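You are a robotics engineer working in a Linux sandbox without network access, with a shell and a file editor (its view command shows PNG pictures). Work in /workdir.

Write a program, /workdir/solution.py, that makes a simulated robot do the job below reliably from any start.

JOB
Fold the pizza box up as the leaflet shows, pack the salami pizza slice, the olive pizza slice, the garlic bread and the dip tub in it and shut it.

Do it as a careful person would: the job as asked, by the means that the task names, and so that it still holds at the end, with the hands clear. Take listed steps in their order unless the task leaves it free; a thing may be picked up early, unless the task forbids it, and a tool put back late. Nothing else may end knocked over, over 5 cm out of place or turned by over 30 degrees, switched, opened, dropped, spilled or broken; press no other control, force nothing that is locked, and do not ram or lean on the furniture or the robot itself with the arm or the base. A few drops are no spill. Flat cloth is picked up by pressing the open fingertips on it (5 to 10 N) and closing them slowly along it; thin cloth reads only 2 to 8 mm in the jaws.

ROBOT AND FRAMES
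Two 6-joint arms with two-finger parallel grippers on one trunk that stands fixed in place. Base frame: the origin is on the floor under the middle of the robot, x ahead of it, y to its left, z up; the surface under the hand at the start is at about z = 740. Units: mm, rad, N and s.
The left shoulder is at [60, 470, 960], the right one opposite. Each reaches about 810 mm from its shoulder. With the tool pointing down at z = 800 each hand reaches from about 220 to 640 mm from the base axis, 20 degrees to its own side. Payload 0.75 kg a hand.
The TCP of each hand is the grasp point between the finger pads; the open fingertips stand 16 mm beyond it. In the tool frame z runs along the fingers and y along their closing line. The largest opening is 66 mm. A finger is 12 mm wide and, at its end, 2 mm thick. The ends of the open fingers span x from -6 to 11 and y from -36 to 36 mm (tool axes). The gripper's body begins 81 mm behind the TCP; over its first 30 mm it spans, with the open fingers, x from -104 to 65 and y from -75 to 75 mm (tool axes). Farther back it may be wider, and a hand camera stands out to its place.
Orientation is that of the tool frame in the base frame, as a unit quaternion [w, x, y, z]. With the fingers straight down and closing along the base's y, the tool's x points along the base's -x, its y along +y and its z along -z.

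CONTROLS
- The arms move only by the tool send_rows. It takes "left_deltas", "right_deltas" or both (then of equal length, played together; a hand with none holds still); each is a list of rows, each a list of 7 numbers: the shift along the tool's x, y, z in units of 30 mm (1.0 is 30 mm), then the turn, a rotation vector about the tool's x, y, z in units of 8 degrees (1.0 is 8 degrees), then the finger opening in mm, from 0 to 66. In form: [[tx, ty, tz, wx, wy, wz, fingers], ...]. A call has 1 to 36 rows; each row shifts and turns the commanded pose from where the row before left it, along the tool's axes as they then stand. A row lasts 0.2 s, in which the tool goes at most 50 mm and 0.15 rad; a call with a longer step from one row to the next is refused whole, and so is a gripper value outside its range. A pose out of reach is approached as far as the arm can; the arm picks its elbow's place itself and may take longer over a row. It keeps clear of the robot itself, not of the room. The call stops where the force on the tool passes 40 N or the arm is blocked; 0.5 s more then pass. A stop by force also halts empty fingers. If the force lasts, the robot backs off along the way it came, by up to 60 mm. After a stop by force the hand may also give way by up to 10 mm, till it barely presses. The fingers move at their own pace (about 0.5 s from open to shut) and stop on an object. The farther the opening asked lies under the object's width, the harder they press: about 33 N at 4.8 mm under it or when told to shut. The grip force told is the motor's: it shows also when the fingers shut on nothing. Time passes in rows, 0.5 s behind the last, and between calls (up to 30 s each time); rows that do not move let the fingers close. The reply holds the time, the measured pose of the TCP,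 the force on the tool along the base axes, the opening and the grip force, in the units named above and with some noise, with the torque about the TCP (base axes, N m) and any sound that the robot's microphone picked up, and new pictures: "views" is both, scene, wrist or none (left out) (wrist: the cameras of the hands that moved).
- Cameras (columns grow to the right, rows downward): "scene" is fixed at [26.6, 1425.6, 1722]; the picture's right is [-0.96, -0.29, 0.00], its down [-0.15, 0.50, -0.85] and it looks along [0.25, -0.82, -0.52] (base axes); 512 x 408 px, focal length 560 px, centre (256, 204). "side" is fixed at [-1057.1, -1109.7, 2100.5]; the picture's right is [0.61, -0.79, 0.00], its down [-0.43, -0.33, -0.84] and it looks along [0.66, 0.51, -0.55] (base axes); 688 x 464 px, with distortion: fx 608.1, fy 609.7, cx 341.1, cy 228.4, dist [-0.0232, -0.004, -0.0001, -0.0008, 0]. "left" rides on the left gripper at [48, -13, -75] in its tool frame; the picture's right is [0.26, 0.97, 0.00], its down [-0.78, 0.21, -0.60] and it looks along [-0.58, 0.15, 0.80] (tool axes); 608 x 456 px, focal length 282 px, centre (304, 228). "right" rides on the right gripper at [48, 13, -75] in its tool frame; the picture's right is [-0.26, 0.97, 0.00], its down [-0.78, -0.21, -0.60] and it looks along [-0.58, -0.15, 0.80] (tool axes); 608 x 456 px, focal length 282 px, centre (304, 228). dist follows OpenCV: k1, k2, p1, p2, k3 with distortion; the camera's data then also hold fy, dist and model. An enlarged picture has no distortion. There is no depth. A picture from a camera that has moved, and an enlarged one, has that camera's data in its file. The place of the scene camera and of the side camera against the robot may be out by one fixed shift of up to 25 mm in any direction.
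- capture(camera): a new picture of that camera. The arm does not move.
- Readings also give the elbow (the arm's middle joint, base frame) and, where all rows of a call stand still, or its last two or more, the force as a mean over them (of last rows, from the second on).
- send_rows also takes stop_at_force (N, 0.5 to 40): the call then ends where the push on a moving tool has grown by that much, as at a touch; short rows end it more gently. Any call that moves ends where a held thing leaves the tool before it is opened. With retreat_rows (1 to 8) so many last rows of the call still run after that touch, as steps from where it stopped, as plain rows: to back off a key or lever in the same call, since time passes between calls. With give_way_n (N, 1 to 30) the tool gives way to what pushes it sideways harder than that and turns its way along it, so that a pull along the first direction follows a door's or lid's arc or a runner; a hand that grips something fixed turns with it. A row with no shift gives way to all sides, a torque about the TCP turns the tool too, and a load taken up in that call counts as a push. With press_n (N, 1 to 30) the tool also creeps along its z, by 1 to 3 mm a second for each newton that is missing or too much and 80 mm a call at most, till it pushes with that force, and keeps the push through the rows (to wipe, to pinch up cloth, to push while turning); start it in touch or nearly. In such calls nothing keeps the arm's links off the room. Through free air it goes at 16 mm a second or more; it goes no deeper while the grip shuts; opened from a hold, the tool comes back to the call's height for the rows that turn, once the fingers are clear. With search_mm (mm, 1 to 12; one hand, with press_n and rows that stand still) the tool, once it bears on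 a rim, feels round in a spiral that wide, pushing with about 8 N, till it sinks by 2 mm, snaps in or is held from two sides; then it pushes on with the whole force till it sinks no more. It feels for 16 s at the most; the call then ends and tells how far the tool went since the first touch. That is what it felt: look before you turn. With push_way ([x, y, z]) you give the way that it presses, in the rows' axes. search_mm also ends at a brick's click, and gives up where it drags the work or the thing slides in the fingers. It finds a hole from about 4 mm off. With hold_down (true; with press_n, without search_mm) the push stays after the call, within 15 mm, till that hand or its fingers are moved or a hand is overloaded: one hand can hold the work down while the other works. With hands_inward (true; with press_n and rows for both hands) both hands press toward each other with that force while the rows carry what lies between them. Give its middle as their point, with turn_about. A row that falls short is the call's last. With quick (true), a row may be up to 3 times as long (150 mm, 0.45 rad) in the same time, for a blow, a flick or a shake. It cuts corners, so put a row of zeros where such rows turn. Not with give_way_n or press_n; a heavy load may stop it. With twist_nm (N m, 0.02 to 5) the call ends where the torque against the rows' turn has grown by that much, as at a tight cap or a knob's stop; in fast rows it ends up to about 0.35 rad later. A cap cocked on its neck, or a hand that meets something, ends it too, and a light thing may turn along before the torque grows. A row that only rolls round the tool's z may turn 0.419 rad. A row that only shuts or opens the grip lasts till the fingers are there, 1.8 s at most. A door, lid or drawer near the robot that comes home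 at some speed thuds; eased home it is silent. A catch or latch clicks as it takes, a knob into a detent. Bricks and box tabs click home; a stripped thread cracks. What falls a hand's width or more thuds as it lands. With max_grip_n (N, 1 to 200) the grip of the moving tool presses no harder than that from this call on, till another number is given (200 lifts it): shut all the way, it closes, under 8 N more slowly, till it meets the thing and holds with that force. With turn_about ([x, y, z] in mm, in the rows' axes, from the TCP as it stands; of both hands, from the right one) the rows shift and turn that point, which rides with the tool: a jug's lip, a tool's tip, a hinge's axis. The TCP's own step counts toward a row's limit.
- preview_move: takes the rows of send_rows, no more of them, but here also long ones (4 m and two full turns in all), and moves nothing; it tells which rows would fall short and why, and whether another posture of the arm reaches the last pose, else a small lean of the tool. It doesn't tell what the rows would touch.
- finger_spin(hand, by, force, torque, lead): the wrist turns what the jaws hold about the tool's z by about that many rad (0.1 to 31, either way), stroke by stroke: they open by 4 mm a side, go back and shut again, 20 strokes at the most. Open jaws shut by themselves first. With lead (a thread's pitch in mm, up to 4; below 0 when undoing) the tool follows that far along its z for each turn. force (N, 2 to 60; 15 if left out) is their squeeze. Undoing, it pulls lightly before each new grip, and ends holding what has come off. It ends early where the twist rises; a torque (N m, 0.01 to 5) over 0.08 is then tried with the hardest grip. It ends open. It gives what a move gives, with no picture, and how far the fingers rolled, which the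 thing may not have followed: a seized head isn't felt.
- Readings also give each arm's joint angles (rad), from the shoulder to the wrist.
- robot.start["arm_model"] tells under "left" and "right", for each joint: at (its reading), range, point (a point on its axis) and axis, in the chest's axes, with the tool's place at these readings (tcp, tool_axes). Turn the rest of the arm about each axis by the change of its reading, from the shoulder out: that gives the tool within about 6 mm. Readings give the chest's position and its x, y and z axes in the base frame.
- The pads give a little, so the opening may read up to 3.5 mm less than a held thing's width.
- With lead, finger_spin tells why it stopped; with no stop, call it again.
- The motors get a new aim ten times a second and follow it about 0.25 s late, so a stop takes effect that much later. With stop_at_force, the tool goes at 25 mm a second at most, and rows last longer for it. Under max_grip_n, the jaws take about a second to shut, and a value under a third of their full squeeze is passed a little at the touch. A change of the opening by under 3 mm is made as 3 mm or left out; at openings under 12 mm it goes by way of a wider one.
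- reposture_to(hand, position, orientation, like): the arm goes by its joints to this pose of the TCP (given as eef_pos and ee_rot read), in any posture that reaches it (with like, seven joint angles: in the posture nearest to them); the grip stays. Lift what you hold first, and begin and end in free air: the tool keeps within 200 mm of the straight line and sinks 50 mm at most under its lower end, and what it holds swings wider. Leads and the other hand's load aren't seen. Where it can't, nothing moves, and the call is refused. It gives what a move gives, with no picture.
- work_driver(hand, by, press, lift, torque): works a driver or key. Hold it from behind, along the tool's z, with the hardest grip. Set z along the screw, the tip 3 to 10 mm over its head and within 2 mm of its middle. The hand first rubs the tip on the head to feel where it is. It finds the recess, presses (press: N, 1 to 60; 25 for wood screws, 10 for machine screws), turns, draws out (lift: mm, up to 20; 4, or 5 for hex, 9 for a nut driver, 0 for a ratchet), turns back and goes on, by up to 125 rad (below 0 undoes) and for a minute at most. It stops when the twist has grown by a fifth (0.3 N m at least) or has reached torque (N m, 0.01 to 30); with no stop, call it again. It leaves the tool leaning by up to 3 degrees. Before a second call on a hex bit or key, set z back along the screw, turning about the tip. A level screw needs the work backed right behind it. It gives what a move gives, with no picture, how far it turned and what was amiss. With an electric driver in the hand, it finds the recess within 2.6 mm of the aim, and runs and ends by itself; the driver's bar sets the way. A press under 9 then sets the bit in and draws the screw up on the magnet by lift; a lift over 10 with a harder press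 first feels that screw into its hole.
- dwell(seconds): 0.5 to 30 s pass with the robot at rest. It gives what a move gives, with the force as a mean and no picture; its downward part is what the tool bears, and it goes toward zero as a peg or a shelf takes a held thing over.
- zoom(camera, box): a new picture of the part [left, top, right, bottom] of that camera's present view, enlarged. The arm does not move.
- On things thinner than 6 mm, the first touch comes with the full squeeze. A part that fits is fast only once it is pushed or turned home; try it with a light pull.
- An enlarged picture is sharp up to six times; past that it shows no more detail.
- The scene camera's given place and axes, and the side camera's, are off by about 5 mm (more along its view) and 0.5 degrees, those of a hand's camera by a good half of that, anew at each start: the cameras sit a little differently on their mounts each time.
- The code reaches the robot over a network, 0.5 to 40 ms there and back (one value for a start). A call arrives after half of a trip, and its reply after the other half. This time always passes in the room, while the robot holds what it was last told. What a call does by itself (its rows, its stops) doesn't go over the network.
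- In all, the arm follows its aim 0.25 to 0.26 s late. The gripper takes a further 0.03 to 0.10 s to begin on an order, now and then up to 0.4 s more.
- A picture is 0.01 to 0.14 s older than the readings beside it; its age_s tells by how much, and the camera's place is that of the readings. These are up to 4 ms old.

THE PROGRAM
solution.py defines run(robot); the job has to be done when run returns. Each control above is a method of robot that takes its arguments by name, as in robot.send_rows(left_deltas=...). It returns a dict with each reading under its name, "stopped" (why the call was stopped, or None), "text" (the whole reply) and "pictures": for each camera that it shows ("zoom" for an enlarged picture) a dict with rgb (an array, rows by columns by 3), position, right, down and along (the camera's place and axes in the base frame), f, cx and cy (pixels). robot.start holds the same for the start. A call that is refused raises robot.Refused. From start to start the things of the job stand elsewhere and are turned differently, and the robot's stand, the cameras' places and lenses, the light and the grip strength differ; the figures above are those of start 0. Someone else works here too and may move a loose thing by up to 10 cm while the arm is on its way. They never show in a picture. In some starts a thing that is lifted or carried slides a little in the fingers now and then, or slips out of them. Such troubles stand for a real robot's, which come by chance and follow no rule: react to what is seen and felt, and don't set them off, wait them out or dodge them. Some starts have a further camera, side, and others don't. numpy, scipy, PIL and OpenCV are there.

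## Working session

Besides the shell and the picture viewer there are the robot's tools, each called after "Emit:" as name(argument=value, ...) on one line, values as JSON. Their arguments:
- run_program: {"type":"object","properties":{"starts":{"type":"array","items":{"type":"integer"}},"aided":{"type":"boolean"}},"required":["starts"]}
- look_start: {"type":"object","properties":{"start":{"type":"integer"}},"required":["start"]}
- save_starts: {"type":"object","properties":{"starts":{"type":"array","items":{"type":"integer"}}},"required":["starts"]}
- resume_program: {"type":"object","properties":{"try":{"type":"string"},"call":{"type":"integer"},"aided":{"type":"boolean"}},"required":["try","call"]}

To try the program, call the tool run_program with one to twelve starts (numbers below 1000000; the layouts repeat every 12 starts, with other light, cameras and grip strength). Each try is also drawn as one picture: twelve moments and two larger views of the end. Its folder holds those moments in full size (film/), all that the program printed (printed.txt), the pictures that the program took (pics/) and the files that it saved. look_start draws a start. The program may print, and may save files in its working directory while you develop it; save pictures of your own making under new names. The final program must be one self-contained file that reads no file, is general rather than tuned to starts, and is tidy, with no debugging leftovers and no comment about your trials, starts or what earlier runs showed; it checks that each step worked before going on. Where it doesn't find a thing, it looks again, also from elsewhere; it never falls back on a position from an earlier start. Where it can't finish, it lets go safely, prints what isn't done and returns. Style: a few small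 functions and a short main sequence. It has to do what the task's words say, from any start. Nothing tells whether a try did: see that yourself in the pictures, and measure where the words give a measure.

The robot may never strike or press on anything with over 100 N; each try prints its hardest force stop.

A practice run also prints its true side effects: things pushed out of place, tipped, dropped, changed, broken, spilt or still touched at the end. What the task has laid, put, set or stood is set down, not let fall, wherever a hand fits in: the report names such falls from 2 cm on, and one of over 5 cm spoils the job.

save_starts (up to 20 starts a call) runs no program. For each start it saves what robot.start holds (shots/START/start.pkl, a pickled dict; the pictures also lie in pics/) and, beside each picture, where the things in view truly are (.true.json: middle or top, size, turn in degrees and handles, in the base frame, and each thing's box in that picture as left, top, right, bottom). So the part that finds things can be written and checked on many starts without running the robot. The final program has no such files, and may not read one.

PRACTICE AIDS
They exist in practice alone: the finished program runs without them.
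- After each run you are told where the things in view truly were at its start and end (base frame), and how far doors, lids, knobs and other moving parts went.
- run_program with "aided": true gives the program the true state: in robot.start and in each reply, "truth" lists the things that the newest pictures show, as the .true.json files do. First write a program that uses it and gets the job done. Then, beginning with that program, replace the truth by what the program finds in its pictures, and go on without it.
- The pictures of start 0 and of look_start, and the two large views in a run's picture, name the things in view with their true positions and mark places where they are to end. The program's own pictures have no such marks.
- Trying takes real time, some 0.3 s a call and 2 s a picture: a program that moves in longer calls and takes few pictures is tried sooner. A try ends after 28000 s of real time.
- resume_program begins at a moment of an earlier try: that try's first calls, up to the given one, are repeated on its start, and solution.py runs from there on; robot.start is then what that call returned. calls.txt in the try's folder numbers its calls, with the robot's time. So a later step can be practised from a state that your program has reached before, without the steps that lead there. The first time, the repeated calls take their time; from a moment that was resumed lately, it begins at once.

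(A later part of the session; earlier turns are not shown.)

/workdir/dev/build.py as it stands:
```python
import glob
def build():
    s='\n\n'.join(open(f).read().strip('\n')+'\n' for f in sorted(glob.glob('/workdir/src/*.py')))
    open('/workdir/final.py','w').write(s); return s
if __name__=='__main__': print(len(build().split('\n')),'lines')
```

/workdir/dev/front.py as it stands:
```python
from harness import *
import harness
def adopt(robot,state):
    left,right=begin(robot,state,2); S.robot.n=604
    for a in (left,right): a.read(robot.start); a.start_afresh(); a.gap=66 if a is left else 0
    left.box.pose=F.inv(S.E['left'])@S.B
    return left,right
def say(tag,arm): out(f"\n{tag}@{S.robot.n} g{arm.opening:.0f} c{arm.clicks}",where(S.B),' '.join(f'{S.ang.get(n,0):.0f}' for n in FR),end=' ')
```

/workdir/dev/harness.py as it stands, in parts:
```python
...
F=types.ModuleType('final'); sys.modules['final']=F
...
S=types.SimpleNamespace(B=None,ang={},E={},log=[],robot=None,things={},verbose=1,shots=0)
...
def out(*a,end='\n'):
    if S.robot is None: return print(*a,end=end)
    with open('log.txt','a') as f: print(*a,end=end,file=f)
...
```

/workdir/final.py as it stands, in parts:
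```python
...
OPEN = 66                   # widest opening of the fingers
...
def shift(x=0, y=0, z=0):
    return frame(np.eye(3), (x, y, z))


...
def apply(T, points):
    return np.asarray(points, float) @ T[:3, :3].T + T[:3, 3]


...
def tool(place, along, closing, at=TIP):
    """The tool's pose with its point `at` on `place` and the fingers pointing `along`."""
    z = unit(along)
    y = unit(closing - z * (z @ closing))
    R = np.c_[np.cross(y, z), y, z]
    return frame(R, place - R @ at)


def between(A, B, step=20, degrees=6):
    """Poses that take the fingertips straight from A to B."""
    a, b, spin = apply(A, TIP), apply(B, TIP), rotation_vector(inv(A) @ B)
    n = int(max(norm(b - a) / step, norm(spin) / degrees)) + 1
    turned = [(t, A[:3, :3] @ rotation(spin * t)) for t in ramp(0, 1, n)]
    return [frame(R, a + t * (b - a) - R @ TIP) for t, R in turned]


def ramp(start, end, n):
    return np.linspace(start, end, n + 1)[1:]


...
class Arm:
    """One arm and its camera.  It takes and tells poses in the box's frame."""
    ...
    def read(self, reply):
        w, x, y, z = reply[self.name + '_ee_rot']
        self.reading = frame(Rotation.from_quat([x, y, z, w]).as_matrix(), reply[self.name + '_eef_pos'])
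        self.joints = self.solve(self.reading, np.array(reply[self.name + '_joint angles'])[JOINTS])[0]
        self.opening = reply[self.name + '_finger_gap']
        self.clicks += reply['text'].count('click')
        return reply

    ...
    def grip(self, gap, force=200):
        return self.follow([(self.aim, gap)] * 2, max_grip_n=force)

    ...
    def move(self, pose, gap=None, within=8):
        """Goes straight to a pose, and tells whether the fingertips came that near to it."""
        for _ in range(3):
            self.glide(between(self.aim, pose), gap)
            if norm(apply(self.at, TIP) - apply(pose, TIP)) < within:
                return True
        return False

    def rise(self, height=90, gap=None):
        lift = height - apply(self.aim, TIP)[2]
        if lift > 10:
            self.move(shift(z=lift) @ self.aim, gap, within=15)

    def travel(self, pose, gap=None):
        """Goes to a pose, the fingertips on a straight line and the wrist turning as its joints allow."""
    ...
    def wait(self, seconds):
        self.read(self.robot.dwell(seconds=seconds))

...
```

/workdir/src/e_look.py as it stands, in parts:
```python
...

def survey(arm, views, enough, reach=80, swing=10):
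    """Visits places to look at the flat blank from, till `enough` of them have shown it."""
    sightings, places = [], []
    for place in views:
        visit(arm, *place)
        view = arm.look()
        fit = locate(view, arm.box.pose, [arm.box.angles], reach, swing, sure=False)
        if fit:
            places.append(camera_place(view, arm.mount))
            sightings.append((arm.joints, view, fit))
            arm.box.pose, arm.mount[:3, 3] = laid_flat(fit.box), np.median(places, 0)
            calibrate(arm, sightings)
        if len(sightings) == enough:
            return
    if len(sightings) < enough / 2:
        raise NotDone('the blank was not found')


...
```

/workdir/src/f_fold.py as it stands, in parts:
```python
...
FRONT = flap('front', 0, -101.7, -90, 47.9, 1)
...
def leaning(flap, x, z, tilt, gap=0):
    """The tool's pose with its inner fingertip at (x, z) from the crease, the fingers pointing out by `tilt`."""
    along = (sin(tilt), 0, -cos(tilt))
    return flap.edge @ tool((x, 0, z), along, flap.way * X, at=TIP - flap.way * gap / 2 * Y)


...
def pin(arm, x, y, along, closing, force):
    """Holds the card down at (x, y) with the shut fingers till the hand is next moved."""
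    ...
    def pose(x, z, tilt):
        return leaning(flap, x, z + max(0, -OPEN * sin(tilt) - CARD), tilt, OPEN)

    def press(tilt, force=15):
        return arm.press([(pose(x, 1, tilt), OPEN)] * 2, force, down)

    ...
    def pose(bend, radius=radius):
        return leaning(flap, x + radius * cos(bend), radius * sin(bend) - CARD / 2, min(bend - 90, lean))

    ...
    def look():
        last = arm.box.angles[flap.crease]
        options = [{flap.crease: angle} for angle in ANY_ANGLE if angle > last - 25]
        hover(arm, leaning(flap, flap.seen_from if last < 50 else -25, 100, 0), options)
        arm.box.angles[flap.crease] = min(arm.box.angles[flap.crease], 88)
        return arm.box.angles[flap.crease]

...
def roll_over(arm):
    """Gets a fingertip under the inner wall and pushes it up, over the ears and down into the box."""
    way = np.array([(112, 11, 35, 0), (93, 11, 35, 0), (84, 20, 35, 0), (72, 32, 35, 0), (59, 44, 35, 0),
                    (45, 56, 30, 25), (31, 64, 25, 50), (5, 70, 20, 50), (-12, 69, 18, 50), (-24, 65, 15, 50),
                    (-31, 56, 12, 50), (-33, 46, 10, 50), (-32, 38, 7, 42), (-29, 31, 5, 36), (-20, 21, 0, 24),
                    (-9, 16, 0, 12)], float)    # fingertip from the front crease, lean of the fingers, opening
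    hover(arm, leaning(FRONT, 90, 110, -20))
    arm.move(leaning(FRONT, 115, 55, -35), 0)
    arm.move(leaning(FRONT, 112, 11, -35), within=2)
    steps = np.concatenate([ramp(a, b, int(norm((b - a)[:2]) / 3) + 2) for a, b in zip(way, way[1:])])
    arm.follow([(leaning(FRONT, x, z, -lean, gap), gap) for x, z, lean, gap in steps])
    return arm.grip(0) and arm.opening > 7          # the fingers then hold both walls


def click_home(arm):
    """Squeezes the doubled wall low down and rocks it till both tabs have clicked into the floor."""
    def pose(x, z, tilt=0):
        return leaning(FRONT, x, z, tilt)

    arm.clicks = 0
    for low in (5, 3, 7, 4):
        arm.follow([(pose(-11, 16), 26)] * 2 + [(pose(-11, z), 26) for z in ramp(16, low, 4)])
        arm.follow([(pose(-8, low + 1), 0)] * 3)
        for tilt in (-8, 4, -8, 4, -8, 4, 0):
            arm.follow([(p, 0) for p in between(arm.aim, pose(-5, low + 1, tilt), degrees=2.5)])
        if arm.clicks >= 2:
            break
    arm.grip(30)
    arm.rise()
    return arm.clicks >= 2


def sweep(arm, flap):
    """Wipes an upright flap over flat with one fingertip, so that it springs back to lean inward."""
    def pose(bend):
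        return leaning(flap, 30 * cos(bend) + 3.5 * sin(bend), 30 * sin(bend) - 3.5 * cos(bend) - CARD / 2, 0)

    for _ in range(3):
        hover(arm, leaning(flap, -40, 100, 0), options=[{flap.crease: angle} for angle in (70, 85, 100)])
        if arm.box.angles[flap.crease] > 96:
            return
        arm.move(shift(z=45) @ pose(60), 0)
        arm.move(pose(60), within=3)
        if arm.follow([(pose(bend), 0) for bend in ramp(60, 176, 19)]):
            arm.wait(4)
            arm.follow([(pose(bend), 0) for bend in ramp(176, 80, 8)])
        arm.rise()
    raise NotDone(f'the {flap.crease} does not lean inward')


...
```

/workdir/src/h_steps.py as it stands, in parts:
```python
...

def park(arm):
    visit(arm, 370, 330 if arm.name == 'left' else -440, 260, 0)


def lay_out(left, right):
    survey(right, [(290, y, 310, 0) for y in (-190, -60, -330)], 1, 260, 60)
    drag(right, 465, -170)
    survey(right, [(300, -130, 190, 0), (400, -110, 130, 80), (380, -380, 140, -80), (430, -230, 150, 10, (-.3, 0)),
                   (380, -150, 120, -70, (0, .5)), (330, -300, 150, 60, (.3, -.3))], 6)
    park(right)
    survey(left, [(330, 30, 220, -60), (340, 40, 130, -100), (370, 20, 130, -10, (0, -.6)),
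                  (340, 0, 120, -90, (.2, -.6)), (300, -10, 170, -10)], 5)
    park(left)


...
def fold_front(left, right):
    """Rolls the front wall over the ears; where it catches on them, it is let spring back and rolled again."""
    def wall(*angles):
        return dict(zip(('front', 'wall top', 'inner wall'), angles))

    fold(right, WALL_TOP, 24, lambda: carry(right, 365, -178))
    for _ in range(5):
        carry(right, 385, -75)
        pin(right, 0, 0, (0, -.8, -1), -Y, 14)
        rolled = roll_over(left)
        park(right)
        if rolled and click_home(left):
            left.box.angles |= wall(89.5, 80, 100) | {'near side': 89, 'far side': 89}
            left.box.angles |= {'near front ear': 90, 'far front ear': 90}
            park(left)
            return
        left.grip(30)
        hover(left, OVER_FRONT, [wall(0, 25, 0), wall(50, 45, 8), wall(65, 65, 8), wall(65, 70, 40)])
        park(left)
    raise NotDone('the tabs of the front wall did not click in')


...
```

```bash
cd /workdir && python3 - <<'EOF'
p='src/f_fold.py'; s=open(p).read()
old=s[s.index('def click_home'):s.index('def sweep')]
new='''def rock(arm, low):
    """Squeezes the doubled wall at this height and rocks it, so that its tabs creep over the floor to their slots."""
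    arm.follow([(leaning(FRONT, -11, z, 0), 26) for z in (16, 16, *ramp(16, low, 4))], max_grip_n=200)
    arm.follow([(leaning(FRONT, -8, low + 1, 0), 0)] * 3)
    for tilt in (-8, 4, -8, 4, -8, 4, 0):
        arm.follow([(pose, 0) for pose in between(arm.aim, leaning(FRONT, -5, low + 1, tilt), degrees=2.5)])


def stamp(left, right):
    """Presses on top of the doubled wall, whose tabs may stand too high, while the other hand holds it lightly."""
    top = tool((60, -97, 52), (-.7, -.2, -1), X)
    left.grip(40)
    left.move(shift(-30) @ leaning(FRONT, -11, 7, 0), within=2)
    left.follow([(shift(-30) @ leaning(FRONT, -6, 7, 0), 0)] * 3, max_grip_n=9)
    right.travel(shift(20, 0, 70) @ top, 0)
    right.move(shift(z=8) @ top, within=2)
    for force in (6, 12, 18, 24, 28):
        if left.clicks + right.clicks >= 2 or not right.press([(top, 0)] * 4, force):
            break
    right.move(shift(20, 0, 70) @ top)
    park(right)


def click_home(left, right):
    """Works on the doubled wall till both its tabs have clicked into the floor, and tells whether they have."""
    left.clicks = right.clicks = 0
    for low in (5, 3, None, 7, 4, None):
        if left.clicks + right.clicks < 2:
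            rock(left, low) if low else stamp(left, right)
    clicked = left.clicks + right.clicks >= 2
    left.grip(30 if clicked else OPEN)
    left.rise()
    return clicked


'''
s=s.replace(old,new); open(p,'w').write(s)
p='src/h_steps.py'; s=open(p).read()
s=s.replace('click_home(left)','click_home(left, right)')
i=s.index('def park'); j=s.index('def lay_out'); park=s[i:j]; s=s[:i]+s[j:]; open(p,'w').write(s)
p='src/e_look.py'; s=open(p).read(); s=s.replace('def survey',park+'def survey'); open(p,'w').write(s)
EOF
cat > solution.py <<'EOF'
import sys; sys.path.insert(0,'/workdir/dev')
from front import *
def run(robot):
    left,right=adopt(robot,'116_start113/pin.pkl'); say('start',left)
    F.roll_over(left); F.park(right); say('parked',left)
    rock=F.rock; n=[0]
    def rock1(arm,low):
        n[0]+=1
        if n[0]!=2: rock(arm,low); say('rock',arm)
    F.rock=rock1
    f=F.Arm.follow; st=F.stamp
    def follow(arm,path,**k):
        ok=f(arm,path,**k); say(arm.name[0],arm); out(F.apply(F.inv(S.B)@S.E[arm.name]@arm.pose(arm.joints),F.TIP),np.round(S.robot.last[arm.name+'_contact_force']),end=''); return ok
    def stamp(l,r):
        F.Arm.follow=follow; st(l,r); F.Arm.follow=f
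    F.stamp=stamp
    out(F.click_home(left,right)); left.wait(3); say('end',left)
    print(open('log.txt').read())
EOF
python3 dev/build.py
```

```text
1384 lines
```

Emit:
resume_program(try="115_start113", call=604, aided=true)

```text
start 113: the program ran to its end; ended at 959 s after 23 calls; force stops 0; side effects: none; picture: runs/119_start113/film.png
truly, at the start (base frame, mm): pizza box middle [416.0, -127.0, 741.0], turned 154.0 degrees; salami pizza slice middle [603.0, 388.0, 762.0], turned -139.0 degrees; pizza box inside top [416.0, -129.0, 743.0], turned 154.0 degrees; olive pizza slice middle [539.0, 317.0, 762.0], turned 36.0 degrees; garlic bread middle [461.0, 268.0, 761.0], turned 134.0 degrees; dip tub middle [399.0, 220.0, 763.0], turned 128.0 degrees; pizza box right side middle [308.0, -75.0, 741.0], turned to 0.0 degrees (shut 90.0, open 0.0); pizza box right front ear middle [364.0, 40.0, 741.0], turned to -0.0 degrees (shut 90.0, open 0.0); pizza box front wall middle [472.0, -14.0, 741.0], turned to -0.0 degrees (shut 90.0, open 0.0); pizza box wall top middle [484.0, 10.0, 741.0], turned to -0.0 degrees (shut 90.0, open 0.0); pizza box inner wall middle [495.0, 34.0, 741.0], turned to 0.0 degrees (shut 90.0, open 0.0); pizza box right back ear middle [253.0, -187.0, 741.0], turned to 0.0 degrees (shut 90.0, open 0.0); pizza box back wall middle [361.0, -241.0, 741.0], turned to -0.0 degrees (shut 90.0, open 0.0); pizza box left side middle [525.0, -180.0, 741.0], turned to 0.0 degrees (shut 90.0, open 0.0); pizza board middle [511.0, 306.0, 746.0], turned 128.0 degrees; pizza box left front ear middle [581.0, -66.0, 741.0], turned to -0.0 degrees (shut 90.0, open 0.0)
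truly, at the end (base frame, mm): pizza box middle [392.0, -80.0, 742.0], turned 179.0 degrees; salami pizza slice middle [603.0, 388.0, 762.0], turned -139.0 degrees; pizza box inside top [392.0, -82.0, 743.0], turned 179.0 degrees; olive pizza slice middle [539.0, 317.0, 762.0], turned 36.0 degrees; garlic bread middle [461.0, 268.0, 761.0], turned 134.0 degrees; dip tub middle [399.0, 220.0, 763.0], turned 128.0 degrees; pizza box wall top middle [394.0, 18.0, 790.0], turned to 79.1 degrees (shut 90.0, open 0.0); pizza box inner wall middle [394.0, 14.0, 767.0], turned to 99.9 degrees (shut 90.0, open 0.0); pizza box front wall middle [394.0, 22.0, 766.0], turned to 89.5 degrees (shut 90.0, open 0.0); pizza box right front ear middle [326.0, 20.0, 766.0], turned to 89.6 degrees (shut 90.0, open 0.0); pizza box left front ear middle [462.0, 17.0, 766.0], turned to 89.6 degrees (shut 90.0, open 0.0); pizza box right side middle [295.0, -78.0, 766.0], turned to 88.8 degrees (shut 90.0, open 0.0); pizza box left side middle [489.0, -82.0, 766.0], turned to 88.8 degrees (shut 90.0, open 0.0); pizza box right back ear middle [320.0, -179.0, 766.0], turned to 85.4 degrees (shut 90.0, open 0.0); pizza box left back ear middle [460.0, -183.0, 766.0], turned to 84.1 degrees (shut 90.0, open 0.0); pizza box back wall middle [389.0, -206.0, 742.0], turned to -0.1 degrees (shut 90.0, open 0.0)
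truly, parts that move: pizza box right side turns from 90 (shut) to 0 (open) degrees: 0 at the start, 0 to 89.4 on the way, 88.8 at the end; pizza box right front ear turns from 90 (shut) to 0 (open) degrees: -0 at the start, -0 to 90.8 on the way, 89.6 at the end; pizza box front wall turns from 90 (shut) to 0 (open) degrees: -0 at the start, -0 to 90.5 on the way, 89.5 at the end; pizza box wall top turns from 90 (shut) to 0 (open) degrees: -0 at the start, -0 to 91.8 on the way, 79.1 at the end; pizza box inner wall turns from 90 (shut) to 0 (open) degrees: 0 at the start, 0 to 109.2 on the way, 99.9 at the end; pizza box right back ear turns from 90 (shut) to 0 (open) degrees: 0 at the start, 0 to 85.8 on the way, 85.4 at the end; pizza box back wall turns from 90 (shut) to 0 (open) degrees: -0 at the start, -2.5 to 0.1 on the way, -0.1 at the end; pizza box left side turns from 90 (shut) to 0 (open) degrees: 0 at the start, 0 to 89.4 on the way, 88.8 at the end

start@604 g66 c0 (391,-78,178) 0 11 16 86 84 86 84 [e0,0,0 h60-0] 
roll_over@612 True (392,-77,178) 89 91 70 89 89 90 90 
parked@615 g16 c0 (392,-78,178) 89 88 76 89 89 90 90  >>623 ['heard: click, click'] 
rock@624 g8 c2 (392,-80,179) 90 80 101 89 89 90 90 
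click_home@626 True (392,-80,179) 90 79 100 89 89 90 90 True

end@627 g30 c2 (392,-80,179) 90 79 100 89 89 90 90
```

```bash
cd /workdir && cat > solution.py <<'EOF'
import sys; sys.path.insert(0,'/workdir/dev')
from front import *
def run(robot):
    left,right=adopt(robot,'116_start113/pin.pkl'); say('start',left)
    F.roll_over(left); F.park(right); say('parked',left)
    rock=F.rock; n=[0]
    def rock1(arm,low):
        n[0]+=1
        if n[0]<=2:
            arm.follow([(F.leaning(F.FRONT, -11, z, 0), 26) for z in (16, 16, *F.ramp(16, low, 4))], max_grip_n=200)
            arm.follow([(F.leaning(F.FRONT, -8, low + 1, 0), 0)] * 3)
            arm.follow([(p, 0) for p in F.between(arm.aim, F.leaning(F.FRONT, -5, low + 1, 6), degrees=2.5)])
        else: rock(arm,low)
        say('rock',arm)
    F.rock=rock1
    f=F.Arm.follow; st=F.stamp
    def follow(arm,path,**k):
        ok=f(arm,path,**k); say(arm.name[0],arm); out(F.apply(F.inv(S.B)@S.E[arm.name]@arm.pose(arm.joints),F.TIP),np.round(S.robot.last[arm.name+'_contact_force']),end=''); return ok
    def stamp(l,r):
        F.Arm.follow=follow; st(l,r); F.Arm.follow=f
    F.stamp=stamp
    out(F.click_home(left,right)); left.wait(3); say('end',left)
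    print(open('log.txt').read())
EOF
```

```text
(no output)
```

Emit:
resume_program(try="115_start113", call=604, aided=true)

```text
start 113: the program ran to its end; ended at 1033 s after 72 calls; force stops 1, the hardest at 40 N; side effects: none; picture: runs/120_start113/film.png
truly, at the start (base frame, mm): pizza box middle [416.0, -127.0, 741.0], turned 154.0 degrees; salami pizza slice middle [603.0, 388.0, 762.0], turned -139.0 degrees; pizza box inside top [416.0, -129.0, 743.0], turned 154.0 degrees; olive pizza slice middle [539.0, 317.0, 762.0], turned 36.0 degrees; garlic bread middle [461.0, 268.0, 761.0], turned 134.0 degrees; dip tub middle [399.0, 220.0, 763.0], turned 128.0 degrees; pizza box right side middle [308.0, -75.0, 741.0], turned to 0.0 degrees (shut 90.0, open 0.0); pizza box right front ear middle [364.0, 40.0, 741.0], turned to -0.0 degrees (shut 90.0, open 0.0); pizza box front wall middle [472.0, -14.0, 741.0], turned to -0.0 degrees (shut 90.0, open 0.0); pizza box wall top middle [484.0, 10.0, 741.0], turned to -0.0 degrees (shut 90.0, open 0.0); pizza box inner wall middle [495.0, 34.0, 741.0], turned to 0.0 degrees (shut 90.0, open 0.0); pizza box right back ear middle [253.0, -187.0, 741.0], turned to 0.0 degrees (shut 90.0, open 0.0); pizza box back wall middle [361.0, -241.0, 741.0], turned to -0.0 degrees (shut 90.0, open 0.0); pizza box left side middle [525.0, -180.0, 741.0], turned to 0.0 degrees (shut 90.0, open 0.0); pizza board middle [511.0, 306.0, 746.0], turned 128.0 degrees; pizza box left front ear middle [581.0, -66.0, 741.0], turned to -0.0 degrees (shut 90.0, open 0.0)
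truly, at the end (base frame, mm): pizza box middle [410.0, -95.0, 741.0], turned 179.0 degrees; salami pizza slice middle [603.0, 388.0, 762.0], turned -139.0 degrees; pizza box inside top [410.0, -97.0, 743.0], turned 179.0 degrees; olive pizza slice middle [539.0, 317.0, 762.0], turned 36.0 degrees; garlic bread middle [461.0, 268.0, 761.0], turned 134.0 degrees; dip tub middle [399.0, 220.0, 763.0], turned 128.0 degrees; pizza box inner wall middle [412.0, 30.0, 808.0], turned to 38.0 degrees (shut 90.0, open 0.0); pizza box wall top middle [412.0, 37.0, 783.0], turned to 20.7 degrees (shut 90.0, open 0.0); pizza box front wall middle [412.0, 21.0, 760.0], turned to 51.7 degrees (shut 90.0, open 0.0); pizza box left front ear middle [482.0, 5.0, 769.0], turned to 84.4 degrees (shut 90.0, open 0.0); pizza box right front ear middle [342.0, 6.0, 768.0], turned to 86.3 degrees (shut 90.0, open 0.0); pizza box left side middle [509.0, -97.0, 765.0], turned to 82.7 degrees (shut 90.0, open 0.0); pizza box right side middle [311.0, -93.0, 766.0], turned to 85.6 degrees (shut 90.0, open 0.0); pizza box left back ear middle [481.0, -198.0, 769.0], turned to 83.8 degrees (shut 90.0, open 0.0); pizza box right back ear middle [336.0, -194.0, 767.0], turned to 85.1 degrees (shut 90.0, open 0.0); pizza box back wall middle [407.0, -221.0, 741.0], turned to -0.0 degrees (shut 90.0, open 0.0)
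truly, parts that move: pizza box right side turns from 90 (shut) to 0 (open) degrees: 0 at the start, 0 to 92 on the way, 85.6 at the end; pizza box right front ear turns from 90 (shut) to 0 (open) degrees: -0 at the start, -0 to 98.5 on the way, 86.3 at the end; pizza box front wall turns from 90 (shut) to 0 (open) degrees: -0 at the start, -0 to 90.5 on the way, 51.7 at the end; pizza box wall top turns from 90 (shut) to 0 (open) degrees: -0 at the start, -0 to 68.8 on the way, 20.7 at the end; pizza box inner wall turns from 90 (shut) to 0 (open) degrees: 0 at the start, 0 to 119.2 on the way, 38 at the end; pizza box right back ear turns from 90 (shut) to 0 (open) degrees: 0 at the start, 0 to 85.8 on the way, 85.1 at the end; pizza box back wall turns from 90 (shut) to 0 (open) degrees: -0 at the start, -2.5 to 1.6 on the way, -0 at the end; pizza box left side turns from 90 (shut) to 0 (open) degrees: 0 at the start, 0 to 92 on the way, 82.7 at the end
,178) 75 34 86 88 88 88 88 [ 80.3 -84.9  58.4] [ 2. -0. -9.]
r@631 g0 c0 (421,-74,178) 75 34 86 88 88 88 88 [ 77.5 -91.1  62.3] [-1. -4.  4.]
r@632 g0 c0 (424,-73,178) 75 34 87 88 88 88 88 [ 78.9 -93.7  51.5] [ -5. -13.  10.]
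r@633 g0 c0 (427,-71,178) 75 34 88 88 88 88 88 [ 78.8 -94.5  51. ] [ -8. -18.  21.]
r@634 g0 c0 (428,-69,177) 76 33 89 89 89 88 88 [ 78.6 -94.8  50.7] [-11. -21.  26.] >>635 ['stopped in row 4 (right hand): the force on the tool passed its limit '] 
r@635 g0 c0 (429,-66,177) 74 31 91 89 89 88 88 [ 73.8 -94.8  53.4] [3. 7. 1.]
r@636 g0 c0 (429,-67,177) 74 32 90 89 89 88 88 [111.5 -73.1 111.7] [ 4. 14. -7.]
r@637 g0 c0 (429,-67,177) 74 32 90 89 89 88 88 [108.3 -78.6 124. ] [ 1.  5. -7.]
r@638 g66 c0 (429,-67,177) 74 32 90 89 89 88 88 [ 41.3 383.4 258.4] [ 2. -0. -7.]
rock@647 g37 c0 (396,-66,178) 76 10 113 92 91 89 89 
rock@656 g37 c0 (398,-69,178) 71 14 108 91 91 89 89 
l@657 g40 c0 (397,-78,178) 58 22 70 86 84 86 84 [  -1.8 -106.8    4.2] [-1. -0.  0.]
l@658 g40 c0 (406,-87,176) 54 22 69 86 84 86 84 [ -15.3 -111.4    3.3] [-17.  19.   5.]
l@659 g40 c0 (404,-95,176) 54 22 69 86 84 86 84 [ -15.1 -111.7    6.9] [-16.  21.   3.]
l@660 g40 c0 (403,-97,177) 53 22 69 86 84 86 84 [ -13.4 -112.5    6.7] [ 19. -23.  -6.]MISS@660 1,-3,-3 f19,-23,-6 
l@661 g18 c0 (406,-99,178) 61 19 44 86 84 86 84 [ -11.7 -116.2   12.4] [ 17. -22.  -3.]
r@662 g0 c0 (407,-96,178) 68 15 33 86 83 87 86 [  83.6 -103.   112.6] [ -3. -12.   3.]
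r@663 g0 c0 (412,-98,181) 69 14 31 86 83 87 86 [  68.8 -122.7   67.9] [-5. -6.  5.]
r@664 g0 c0 (419,-98,185) 73 12 25 86 83 87 87 [  66.3 -122.6   63.1] [ 1. 12.  8.]
r@665 g0 c0 (422,-99,187) 73 12 24 86 83 87 87 [  66.1 -123.    60.2] [ 2. 17.  7.]
r@666 g0 c0 (423,-100,187) 73 12 23 86 83 87 87 [  65.2 -124.3   58.9] [-2. 16. 13.]
r@667 g0 c0 (423,-100,187) 73 12 24 86 83 87 87 [  65.2 -124.3   58.8] [-3. 16. 15.]
r@668 g0 c0 (423,-100,188) 73 12 24 86 83 87 87 [  63.1 -125.4   55.9] [-3. 12. 18.]
r@669 g0 c0 (423,-100,187) 70 15 26 86 83 87 86 [  62.5 -128.    51.8] [-8.  0. 26.]
r@670 g0 c0 (424,-101,187) 67 19 28 86 83 86 85 [  62.  -130.9   49.2] [-11.  -6.  31.]
r@671 g0 c0 (432,-97,192) 75 13 16 86 83 88 87 [  79.5 -118.4   73.7] [ 4. 10. -8.]
r@672 g0 c0 (410,-95,179) 77 10 20 86 83 88 87 [  86.5 -106.9  118. ] [ 1.  1. -9.]
r@673 g66 c0 (410,-95,179) 77 10 20 86 83 88 87 [ 37.8 358.6 261.6] [-0. -0. -6.]
click_home@675 False (410,-95,179) 52 21 38 86 83 86 84 False

end@676 g66 c0 (410,-95,179) 52 21 38 86 83 86 84
```

```bash
cd /workdir && head -24 runs/120_start113/log.txt
```

```text
start@604 g66 c0 (391,-78,178) 0 11 16 86 84 86 84 [e0,-0,0 h60-0] 
roll_over@612 True (392,-78,178) 90 68 112 88 88 90 90 
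parked@615 g8 c0 (392,-78,178) 90 68 112 88 88 90 90 
rock@618 g8 c0 (392,-83,179) 90 64 116 88 88 90 90 
rock@621 g8 c0 (393,-83,178) 90 61 119 88 88 90 90 
l@622 g41 c0 (393,-77,179) 78 33 90 88 88 88 88 [ -0.2 -93.7   9.1] [-6.  8. -1.]
l@623 g41 c0 (421,-82,178) 76 34 86 88 88 88 88 [ -0.4 -91.3   8.3] [-17.  19.   5.]
l@624 g41 c0 (420,-78,179) 76 35 85 88 88 88 88 [ -0.3 -91.8   6.1] [ 18. -24.  -4.]
l@625 g41 c0 (420,-77,178) 76 35 85 88 88 88 88 [  0.1 -91.5   6. ] [ 17. -22.  -6.]MISS@625 1,-3,-4 f17,-22,-6 
l@626 g40 c0 (420,-74,178) 75 34 86 88 88 88 88 [ -0.  -91.2   9.8] [ 18. -24.  -6.]
r@627 g0 c0 (421,-74,178) 75 34 86 88 88 88 88 [103.3 -80.5 113.1] [ -4. -12.   4.]
r@628 g0 c0 (421,-74,178) 75 34 86 88 88 88 88 [ 76.9 -87.1  60.5] [-4. -9.  4.]
r@629 g0 c0 (421,-74,178) 75 34 86 88 88 88 88 [ 80.6 -82.   54.4] [ 6. 14. -7.]
r@630 g0 c0 (421,-74,178) 75 34 86 88 88 88 88 [ 80.3 -84.9  58.4] [ 2. -0. -9.]
r@631 g0 c0 (421,-74,178) 75 34 86 88 88 88 88 [ 77.5 -91.1  62.3] [-1. -4.  4.]
r@632 g0 c0 (424,-73,178) 75 34 87 88 88 88 88 [ 78.9 -93.7  51.5] [ -5. -13.  10.]
r@633 g0 c0 (427,-71,178) 75 34 88 88 88 88 88 [ 78.8 -94.5  51. ] [ -8. -18.  21.]
r@634 g0 c0 (428,-69,177) 76 33 89 89 89 88 88 [ 78.6 -94.8  50.7] [-11. -21.  26.] >>635 ['stopped in row 4 (right hand): the force on the tool passed its limit '] 
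r@635 g0 c0 (429,-66,177) 74 31 91 89 89 88 88 [ 73.8 -94.8  53.4] [3. 7. 1.]
r@636 g0 c0 (429,-67,177) 74 32 90 89 89 88 88 [111.5 -73.1 111.7] [ 4. 14. -7.]
r@637 g0 c0 (429,-67,177) 74 32 90 89 89 88 88 [108.3 -78.6 124. ] [ 1.  5. -7.]
r@638 g66 c0 (429,-67,177) 74 32 90 89 89 88 88 [ 41.3 383.4 258.4] [ 2. -0. -7.]
rock@647 g37 c0 (396,-66,178) 76 10 113 92 91 89 89 
```

```bash
cd /workdir && python3 - <<'EOF'
p='src/f_fold.py'; s=open(p).read()
old=s[s.index('def stamp'):s.index('def click_home')]
new='''def stamp(left, right):
    """Presses on top of the doubled wall, whose tabs may stand too high, while the other hand holds it lightly."""
    top = tool((70, -97, 52), (-1, -.2, -1), X)
    left.grip(0, 8)
    right.travel(shift(50, 0, 70) @ top, 0)
    right.move(shift(z=10) @ top, within=2)
    for force in (6, 12, 17, 22, 26):
        if left.clicks + right.clicks >= 2 or not right.press([(top, 0)] * 4, force, (.1, .2, -1)):
            break
    right.move(shift(50, 0, 70) @ top)
    park(right)


'''
s=s.replace(old,new); open(p,'w').write(s)
p='solution.py'; s=open(p).read()
s=s.replace("F.Arm.follow=follow; st(l,r); F.Arm.follow=f","F.Arm.follow=follow; st(l,r); F.Arm.follow=f; l.look()").replace("np.round(S.robot.last[arm.name+'_contact_force']),","np.round(S.robot.last[arm.name+'_contact_force']),S.robot.last['left_grip_force'],")
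open(p,'w').write(s)
EOF
python3 dev/build.py
```

```text
1382 lines
```

Emit:
resume_program(try="115_start113", call=604, aided=true)

```text
start 113: the program ran to its end; ended at 1024 s after 78 calls; force stops 9, the hardest at 44 N; side effects: none; picture: runs/121_start113/film.png
truly, at the start (base frame, mm): pizza box middle [416.0, -127.0, 741.0], turned 154.0 degrees; salami pizza slice middle [603.0, 388.0, 762.0], turned -139.0 degrees; pizza box inside top [416.0, -129.0, 743.0], turned 154.0 degrees; olive pizza slice middle [539.0, 317.0, 762.0], turned 36.0 degrees; garlic bread middle [461.0, 268.0, 761.0], turned 134.0 degrees; dip tub middle [399.0, 220.0, 763.0], turned 128.0 degrees; pizza box right side middle [308.0, -75.0, 741.0], turned to 0.0 degrees (shut 90.0, open 0.0); pizza box right front ear middle [364.0, 40.0, 741.0], turned to -0.0 degrees (shut 90.0, open 0.0); pizza box front wall middle [472.0, -14.0, 741.0], turned to -0.0 degrees (shut 90.0, open 0.0); pizza box wall top middle [484.0, 10.0, 741.0], turned to -0.0 degrees (shut 90.0, open 0.0); pizza box inner wall middle [495.0, 34.0, 741.0], turned to 0.0 degrees (shut 90.0, open 0.0); pizza box right back ear middle [253.0, -187.0, 741.0], turned to 0.0 degrees (shut 90.0, open 0.0); pizza box back wall middle [361.0, -241.0, 741.0], turned to -0.0 degrees (shut 90.0, open 0.0); pizza box left side middle [525.0, -180.0, 741.0], turned to 0.0 degrees (shut 90.0, open 0.0); pizza board middle [511.0, 306.0, 746.0], turned 128.0 degrees; pizza box left front ear middle [581.0, -66.0, 741.0], turned to -0.0 degrees (shut 90.0, open 0.0)
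truly, at the end (base frame, mm): pizza box middle [377.0, -135.0, 742.0], turned -174.0 degrees; salami pizza slice middle [603.0, 388.0, 762.0], turned -139.0 degrees; pizza box inside top [377.0, -137.0, 743.0], turned -174.0 degrees; olive pizza slice middle [539.0, 317.0, 762.0], turned 36.0 degrees; garlic bread middle [461.0, 268.0, 761.0], turned 134.0 degrees; dip tub middle [399.0, 220.0, 763.0], turned 128.0 degrees; pizza box wall top middle [366.0, -37.0, 791.0], turned to 72.5 degrees (shut 90.0, open 0.0); pizza box inner wall middle [366.0, -41.0, 768.0], turned to 106.3 degrees (shut 90.0, open 0.0); pizza box front wall middle [365.0, -34.0, 766.0], turned to 89.7 degrees (shut 90.0, open 0.0); pizza box right front ear middle [298.0, -45.0, 766.0], turned to 89.6 degrees (shut 90.0, open 0.0); pizza box right side middle [280.0, -146.0, 766.0], turned to 88.5 degrees (shut 90.0, open 0.0); pizza box left side middle [473.0, -124.0, 766.0], turned to 88.5 degrees (shut 90.0, open 0.0); pizza box right back ear middle [318.0, -243.0, 766.0], turned to 85.0 degrees (shut 90.0, open 0.0); pizza box left back ear middle [458.0, -228.0, 766.0], turned to 83.6 degrees (shut 90.0, open 0.0); pizza box back wall middle [391.0, -260.0, 742.0], turned to -0.0 degrees (shut 90.0, open 0.0); pizza box lid middle [404.0, -380.0, 741.0], turned to 0.0 degrees (shut 90.0, open 0.0)
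truly, parts that move: pizza box right side turns from 90 (shut) to 0 (open) degrees: 0 at the start, 0 to 88.5 on the way, 88.5 at the end; pizza box right front ear turns from 90 (shut) to 0 (open) degrees: -0 at the start, -0 to 91.8 on the way, 89.6 at the end; pizza box front wall turns from 90 (shut) to 0 (open) degrees: -0 at the start, -0 to 90.6 on the way, 89.7 at the end; pizza box wall top turns from 90 (shut) to 0 (open) degrees: -0 at the start, -0 to 77.3 on the way, 72.5 at the end; pizza box inner wall turns from 90 (shut) to 0 (open) degrees: 0 at the start, 0 to 113.1 on the way, 106.3 at the end; pizza box right back ear turns from 90 (shut) to 0 (open) degrees: 0 at the start, 0 to 85.8 on the way, 85 at the end; pizza box back wall turns from 90 (shut) to 0 (open) degrees: -0 at the start, -0.9 to 1.6 on the way, -0 at the end; pizza box left side turns from 90 (shut) to 0 (open) degrees: 0 at the start, 0 to 88.5 on the way, 88.5 at the end
30,186) 90 72 106 88 88 90 90 
l@661 g0 c0 (378,-130,186) 90 72 106 88 88 90 90 [  -4.9 -110.2   40.5] [ 14. -20.  -4.] 25.9
r@662 g0 c0 (378,-130,186) 90 72 106 88 88 90 90 [  77.4 -156.1  117.4] [ -2. -15.   3.] 25.4
r@663 g0 c0 (378,-130,186) 90 72 106 88 88 90 90 [  30.  -147.6   59.6] [-3. -8.  5.] 25.6
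r@664 g0 c0 (378,-130,186) 90 72 106 88 88 90 90 [  29.  -144.6   60.2] [ -2. -10.   2.] 25.8
r@665 g0 c0 (378,-130,186) 90 72 106 88 88 90 90 [  28.5 -146.6   61.7] [ -2. -11.   2.] 25.6
r@666 g0 c0 (378,-130,186) 90 72 106 88 88 90 90 [  28.2 -148.2   47. ] [-0. -4.  4.] 25.6
r@667 g0 c0 (378,-130,186) 90 72 106 88 88 90 90 [  28.1 -151.5   38.6] [-1.  4. 11.] 25.8
r@668 g0 c0 (378,-130,186) 90 72 106 88 88 90 90 [  32.3 -148.1   16. ] [-2.  3.  5.] 25.6 >>669 ['right hand out of reach, approached as far as the arm can: row 2 (row '] 
r@669 g0 c0 (378,-130,186) 90 72 106 88 88 90 90 [  32.2 -144.8    8.2] [-1.  3.  5.] 26.2 >>670 ['right hand out of reach, approached as far as the arm can: row 3 (row '] 
r@670 g0 c0 (378,-130,186) 90 72 106 88 88 90 90 [  49.1 -140.6   28.1] [ 2. 12. -9.] 25.5 >>671 ['right hand out of reach, approached as far as the arm can: row 1 (row '] 
r@671 g0 c0 (378,-130,186) 90 72 106 88 88 90 90 [  49.2 -140.5   28.2] [  4.  11. -10.] 25.7 >>672 ['right hand out of reach, approached as far as the arm can: row 1 (row '] 
r@672 g0 c0 (378,-130,186) 90 72 106 88 88 90 90 [  49.3 -140.5   28.4] [  3.  11. -10.] 25.7MISS@672 -31,10,-94 f3,11,-10 
r@673 g0 c0 (378,-130,186) 90 72 106 88 88 90 90 [  49.6 -140.1  118.2] [-0.  0. -8.] 25.6 >>674 ['stopped in row 4 (right hand): the force on the tool passed its limit '] 
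r@674 g66 c0 (377,-135,186) 90 72 106 88 88 90 90 [  62.6 -125.3  135.1] [ -4. -10.   4.] 26.1 >>675 ['stopped in row 3 (right hand): the force on the tool passed its limit '] 
r@675 g66 c0 (377,-135,186) 90 72 106 88 88 90 90 [  75.6 -114.9  141.2] [ -2. -10.   1.] 25.9 >>676 ['right hand out of reach, approached as far as the arm can: row 2 (row ', 'stopped in row 3 (right hand): the force on the tool passed its limit '] 
r@676 g66 c0 (377,-135,186) 90 72 106 88 88 90 90 [  86.  -107.6  146.6] [-3. -9.  0.] 25.7 >>679 ['stopped in row 4 (left hand): the force on the tool passed its limit a']  >>681 ['stopped in row 2 (left hand): the force on the tool passed its limit a'] MISS@681 53,42,-1 f0,-1,1 
click_home@681 False (377,-135,186) 90 72 106 88 88 90 90 False

end@682 g66 c0 (377,-135,186) 90 72 106 88 88 90 90
```

```bash
cd /workdir && head -24 runs/121_start113/log.txt
```

```text
start@604 g66 c0 (391,-78,178) 0 11 16 86 84 86 84 [e0,-0,-0 h60-0] 
roll_over@613 True (392,-77,178) 91 75 92 88 88 92 92 
parked@616 g13 c0 (392,-80,178) 90 70 110 88 88 90 90 
rock@619 g8 c0 (393,-81,178) 90 67 113 88 88 90 90 
rock@622 g9 c0 (395,-82,179) 90 69 111 88 88 90 90 
l@623 g9 c0 (394,-81,179) 90 69 111 88 88 90 90 [   3.2 -100.3    4.1] [-12.  17.   4.] 8.4
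r@624 g0 c0 (394,-81,179) 90 69 111 88 88 90 90 [113.  -89.1 115.9] [ -2. -13.   4.] 9.4
r@625 g0 c0 (394,-82,179) 90 69 111 88 88 90 90 [ 61.5 -95.8  60.5] [ -4. -11.   5.] 8.7
r@626 g0 c0 (394,-82,179) 90 69 111 88 88 90 90 [ 63.2 -92.2  56.4] [ 3. 14. -8.] 9.1
r@627 g0 c0 (394,-82,179) 90 69 111 88 88 90 90 [ 62.8 -92.2  58.7] [ 4. 12. -9.] 8.9MISS@627 0,2,-3 f4,12,-9 
r@628 g0 c0 (394,-82,179) 90 69 111 88 88 90 90 [ 59.9 -96.9  63.6] [-0. -1.  4.] 9.0
r@629 g0 c0 (394,-82,179) 90 69 111 88 88 90 90 [ 58.6 -96.6  53.4] [-2. -1. 10.] 9.0
r@630 g0 c0 (394,-81,178) 90 69 111 88 88 90 90 [ 58.  -97.3  52.8] [-5. -4. 20.] 9.5
r@631 g0 c0 (395,-81,178) 90 69 111 88 88 90 90 [ 57.9 -97.3  52.7] [ -8. -11.  27.] 10.0
r@632 g0 c0 (395,-80,178) 90 70 110 88 88 90 90 [ 57.  -97.7  52.8] [ -9. -13.  32.] 10.1 >>633 ['right hand out of reach, approached as far as the arm can: row 2 (row '] 
r@633 g0 c0 (391,-83,178) 90 72 108 88 88 90 90 [ 58.4 -96.   52.7] [14. 16.  9.] 8.9 >>634 ['right hand out of reach, approached as far as the arm can: row 1 (row '] 
r@634 g0 c0 (391,-83,178) 90 72 108 88 88 90 90 [ 58.4 -95.7  52.7] [14. 15. 11.] 9.5 >>635 ['right hand out of reach, approached as far as the arm can: row 1 (row '] 
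r@635 g0 c0 (391,-83,179) 90 72 108 88 88 90 90 [ 57.7 -96.   52.7] [14. 14. 11.] 8.7MISS@635 -51,-0,-69 f14,14,11 
r@636 g0 c0 (384,-94,183) 90 72 108 88 88 90 90 [ 58.2 -96.3  55.8] [  9.  19. -25.] 11.2 >>637 ['stopped in row 2 (right hand): the force on the tool passed its limit '] 
r@637 g0 c0 (385,-94,182) 90 72 108 88 88 90 90 [ 57.1 -96.   59.4] [ 2.  6. -1.] 7.3 >>638 ['right hand out of reach, approached as far as the arm can: row 3 (row '] 
r@638 g0 c0 (385,-95,182) 90 68 112 88 88 90 90 [ 54.5 -97.1  65.1] [  2.  15. -22.] 7.4MISS@638 7,14,-45 f2,15,-22  >>639 ['right hand out of reach, approached as far as the arm can: row 3 (row ', 'stopped in row 3 (right hand): the force on the tool passed its limit '] 
r@639 g0 c0 (392,-100,186) 90 67 113 88 88 90 90 [ 55.1 -95.2  72.9] [ -3. -15.   5.] 8.2 >>640 ['right hand out of reach, approached as far as the arm can: row 3 (row ', 'stopped in row 3 (right hand): the force on the tool passed its limit '] 
r@640 g66 c0 (374,-119,178) 90 73 107 88 88 90 90 [ 72.2 -92.5  80.9] [ -3. -10.   3.] 5.5 >>641 ['right hand out of reach, approached as far as the arm can: row 3 (row ', 'stopped in row 3 (right hand): the force on the tool passed its limit '] 
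```

```bash
cd /workdir && python3 - <<'EOF'
p='src/f_fold.py'; s=open(p).read()
old=s[s.index('def rock'):s.index('def sweep')]
new='''def click_home(arm):
    """Squeezes the doubled wall low down and rocks it till both tabs have clicked into the floor."""
    def pose(x, z, tilt=0):
        return leaning(FRONT, x, z, tilt)

    arm.clicks = 0
    for low in (5, 3, 7, 4):
        arm.follow([(pose(-11, z), 26) for z in (16, 16, *ramp(16, low, 4))], max_grip_n=200)
        arm.follow([(pose(-8, low + 1), 0)] * 3)
        for tilt in (-8, 4, -8, 4, -8, 4, 0):
            arm.follow([(p, 0) for p in between(arm.aim, pose(-5, low + 1, tilt), degrees=2.5)])
        if arm.clicks >= 2:
            break
    arm.grip(30 if arm.clicks >= 2 else OPEN)       # a wall that is not fast springs open
    arm.rise()
    return arm.clicks >= 2


'''
s=s.replace(old,new)
s=s.replace("(-9, 16, 0, 12)], float)","(-11, 16, 0, 24)], float)").replace("return arm.grip(0) and arm.opening > 7          #","return arm.grip(0, 8) and arm.opening > 7       #")
open(p,'w').write(s)
p='src/h_steps.py'; s=open(p).read()
s=s.replace('click_home(left, right)','click_home(left)'); open(p,'w').write(s)
EOF
cat > solution.py <<'EOF'
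import sys; sys.path.insert(0,'/workdir/dev')
from front import *
def run(robot):
    left,right=adopt(robot,'116_start113/pin.pkl'); say('start',left)
    F.roll_over(left); F.park(right); say('parked',left)
    f=F.Arm.follow
    def follow(arm,path,**k):
        ok=f(arm,path,**k); out(f"g{arm.opening:.0f}:{S.ang['wall top']:.0f}/{S.ang['inner wall']:.0f}",end=' '); return ok
    F.Arm.follow=follow
    out(F.click_home(left)); say('end',left)
    print(open('log.txt').read())
EOF
python3 dev/build.py; grep -h -A1 "roll_over@" runs/10[4-7]_*/log.txt runs/08[56]_*/log.txt | grep -o "\(roll_over\|click_home\)@[0-9]* [A-Za-z]* ([^)]*) [0-9]* [0-9]* [0-9]*" | awk '{printf "%s %s %s/%s; ",$1,$2,$5,$6} END{print ""}'
```

```text
1367 lines
roll_over@725 True 97/59; click_home@739 True 80/99; roll_over@615 True 96/62; click_home@629 True 80/99; roll_over@582 True 98/59; click_home@596 True 81/98; roll_over@536 True 97/59; click_home@550 True 81/98; roll_over@634 True 96/62; click_home@648 True 80/99; roll_over@531 True 97/60; click_home@545 True 80/100; roll_over@492 True 97/59; click_home@506 True 80/99; roll_over@570 True 98/58; click_home@584 True 81/98; roll_over@577 True 97/59; click_home@591 True 82/98; roll_over@635 True 84/6; click_home@676 False 65/7; roll_over@783 True 97/60; click_home@797 True 80/99; roll_over@653 True 97/60; click_home@666 True 81/98; roll_over@610 True 98/58; click_home@624 True 81/98; roll_over@637 True 98/58; click_home@651 True 80/98; roll_over@700 True 95/62; click_home@713 True 79/100; roll_over@617 True 97/59; click_home@631 True 80/99; roll_over@754 True 97/62; click_home@768 True 80/99; roll_over@734 True 98/59; click_home@748 True 81/98; roll_over@649 True 97/59; click_home@663 True 82/98; roll_over@820 True 98/58; click_home@834 True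 80/99; roll_over@592 True 98/58; click_home@606 True 80/99; roll_over@727 True 97/59; click_home@741 True 80/99; roll_over@663 True 97/59; click_home@677 True 80/99; roll_over@940 True 98/58; click_home@954 True 80/99; roll_over@744 True 98/58; click_home@758 True 80/99; roll_over@827 True 97/62; click_home@841 True 80/99; roll_over@643 True 96/60; click_home@657 True 81/98; roll_over@893 True 98/59; click_home@907 True 81/98; 
```

Emit:
resume_program(try="115_start113", call=604, aided=true)

```text
start 113: the program ran to its end; ended at 954 s after 22 calls; force stops 0; side effects: none; picture: runs/122_start113/film.png
truly, at the start (base frame, mm): pizza box middle [416.0, -127.0, 741.0], turned 154.0 degrees; salami pizza slice middle [603.0, 388.0, 762.0], turned -139.0 degrees; pizza box inside top [416.0, -129.0, 743.0], turned 154.0 degrees; olive pizza slice middle [539.0, 317.0, 762.0], turned 36.0 degrees; garlic bread middle [461.0, 268.0, 761.0], turned 134.0 degrees; dip tub middle [399.0, 220.0, 763.0], turned 128.0 degrees; pizza box right side middle [308.0, -75.0, 741.0], turned to 0.0 degrees (shut 90.0, open 0.0); pizza box right front ear middle [364.0, 40.0, 741.0], turned to -0.0 degrees (shut 90.0, open 0.0); pizza box front wall middle [472.0, -14.0, 741.0], turned to -0.0 degrees (shut 90.0, open 0.0); pizza box wall top middle [484.0, 10.0, 741.0], turned to -0.0 degrees (shut 90.0, open 0.0); pizza box inner wall middle [495.0, 34.0, 741.0], turned to 0.0 degrees (shut 90.0, open 0.0); pizza box right back ear middle [253.0, -187.0, 741.0], turned to 0.0 degrees (shut 90.0, open 0.0); pizza box back wall middle [361.0, -241.0, 741.0], turned to -0.0 degrees (shut 90.0, open 0.0); pizza box left side middle [525.0,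 -180.0, 741.0], turned to 0.0 degrees (shut 90.0, open 0.0); pizza board middle [511.0, 306.0, 746.0], turned 128.0 degrees; pizza box left front ear middle [581.0, -66.0, 741.0], turned to -0.0 degrees (shut 90.0, open 0.0)
truly, at the end (base frame, mm): pizza box middle [395.0, -81.0, 742.0], turned 179.0 degrees; salami pizza slice middle [603.0, 388.0, 762.0], turned -139.0 degrees; pizza box inside top [395.0, -83.0, 743.0], turned 179.0 degrees; olive pizza slice middle [539.0, 317.0, 762.0], turned 36.0 degrees; garlic bread middle [461.0, 268.0, 761.0], turned 134.0 degrees; dip tub middle [399.0, 220.0, 763.0], turned 128.0 degrees; pizza box wall top middle [396.0, 17.0, 790.0], turned to 79.9 degrees (shut 90.0, open 0.0); pizza box inner wall middle [396.0, 14.0, 767.0], turned to 99.1 degrees (shut 90.0, open 0.0); pizza box front wall middle [397.0, 21.0, 766.0], turned to 89.5 degrees (shut 90.0, open 0.0); pizza box right front ear middle [329.0, 18.0, 766.0], turned to 89.6 degrees (shut 90.0, open 0.0); pizza box left front ear middle [464.0, 16.0, 766.0], turned to 89.6 degrees (shut 90.0, open 0.0); pizza box right side middle [298.0, -79.0, 766.0], turned to 89.4 degrees (shut 90.0, open 0.0); pizza box left side middle [492.0, -83.0, 766.0], turned to 89.1 degrees (shut 90.0, open 0.0); pizza box right back ear middle [323.0, -180.0, 766.0], turned to 85.5 degrees (shut 90.0, open 0.0); pizza box left back ear middle [463.0, -183.0, 766.0], turned to 84.2 degrees (shut 90.0, open 0.0); pizza box back wall middle [393.0, -207.0, 742.0], turned to -0.2 degrees (shut 90.0, open 0.0)
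truly, parts that move: pizza box right side turns from 90 (shut) to 0 (open) degrees: 0 at the start, 0 to 90 on the way, 89.4 at the end; pizza box right front ear turns from 90 (shut) to 0 (open) degrees: -0 at the start, -0 to 90.4 on the way, 89.6 at the end; pizza box front wall turns from 90 (shut) to 0 (open) degrees: -0 at the start, -0 to 90.5 on the way, 89.5 at the end; pizza box wall top turns from 90 (shut) to 0 (open) degrees: -0 at the start, -0 to 96.9 on the way, 79.9 at the end; pizza box inner wall turns from 90 (shut) to 0 (open) degrees: 0 at the start, 0 to 106.2 on the way, 99.1 at the end; pizza box right back ear turns from 90 (shut) to 0 (open) degrees: 0 at the start, 0 to 85.8 on the way, 85.5 at the end; pizza box back wall turns from 90 (shut) to 0 (open) degrees: -0 at the start, -2.5 to 0.1 on the way, -0.2 at the end; pizza box left side turns from 90 (shut) to 0 (open) degrees: 0 at the start, 0 to 90 on the way, 89.1 at the end

start@604 g66 c0 (391,-78,178) 0 11 16 86 84 86 84 [e0,0,0 h60-0]  >>611 ['stopped in row 20 (left hand): the held thing left the tool; the comma'] 
roll_over@612 True (392,-77,178) 88 92 56 89 89 90 90 
parked@615 g22 c0 (391,-79,178) 88 93 58 90 90 90 90 g27:97/56 g19:88/76 g11:70/106 g9:75/105 g8:75/105  >>621 ['heard: click, click'] g9:80/101 g8:80/101 g9:80/100 g8:80/100 g30:80/99 g30:80/99 
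click_home@626 True (395,-81,179) 90 80 99 89 89 90 90 True

end@626 g30 c2 (395,-81,179) 90 80 99 89 89 90 90
```

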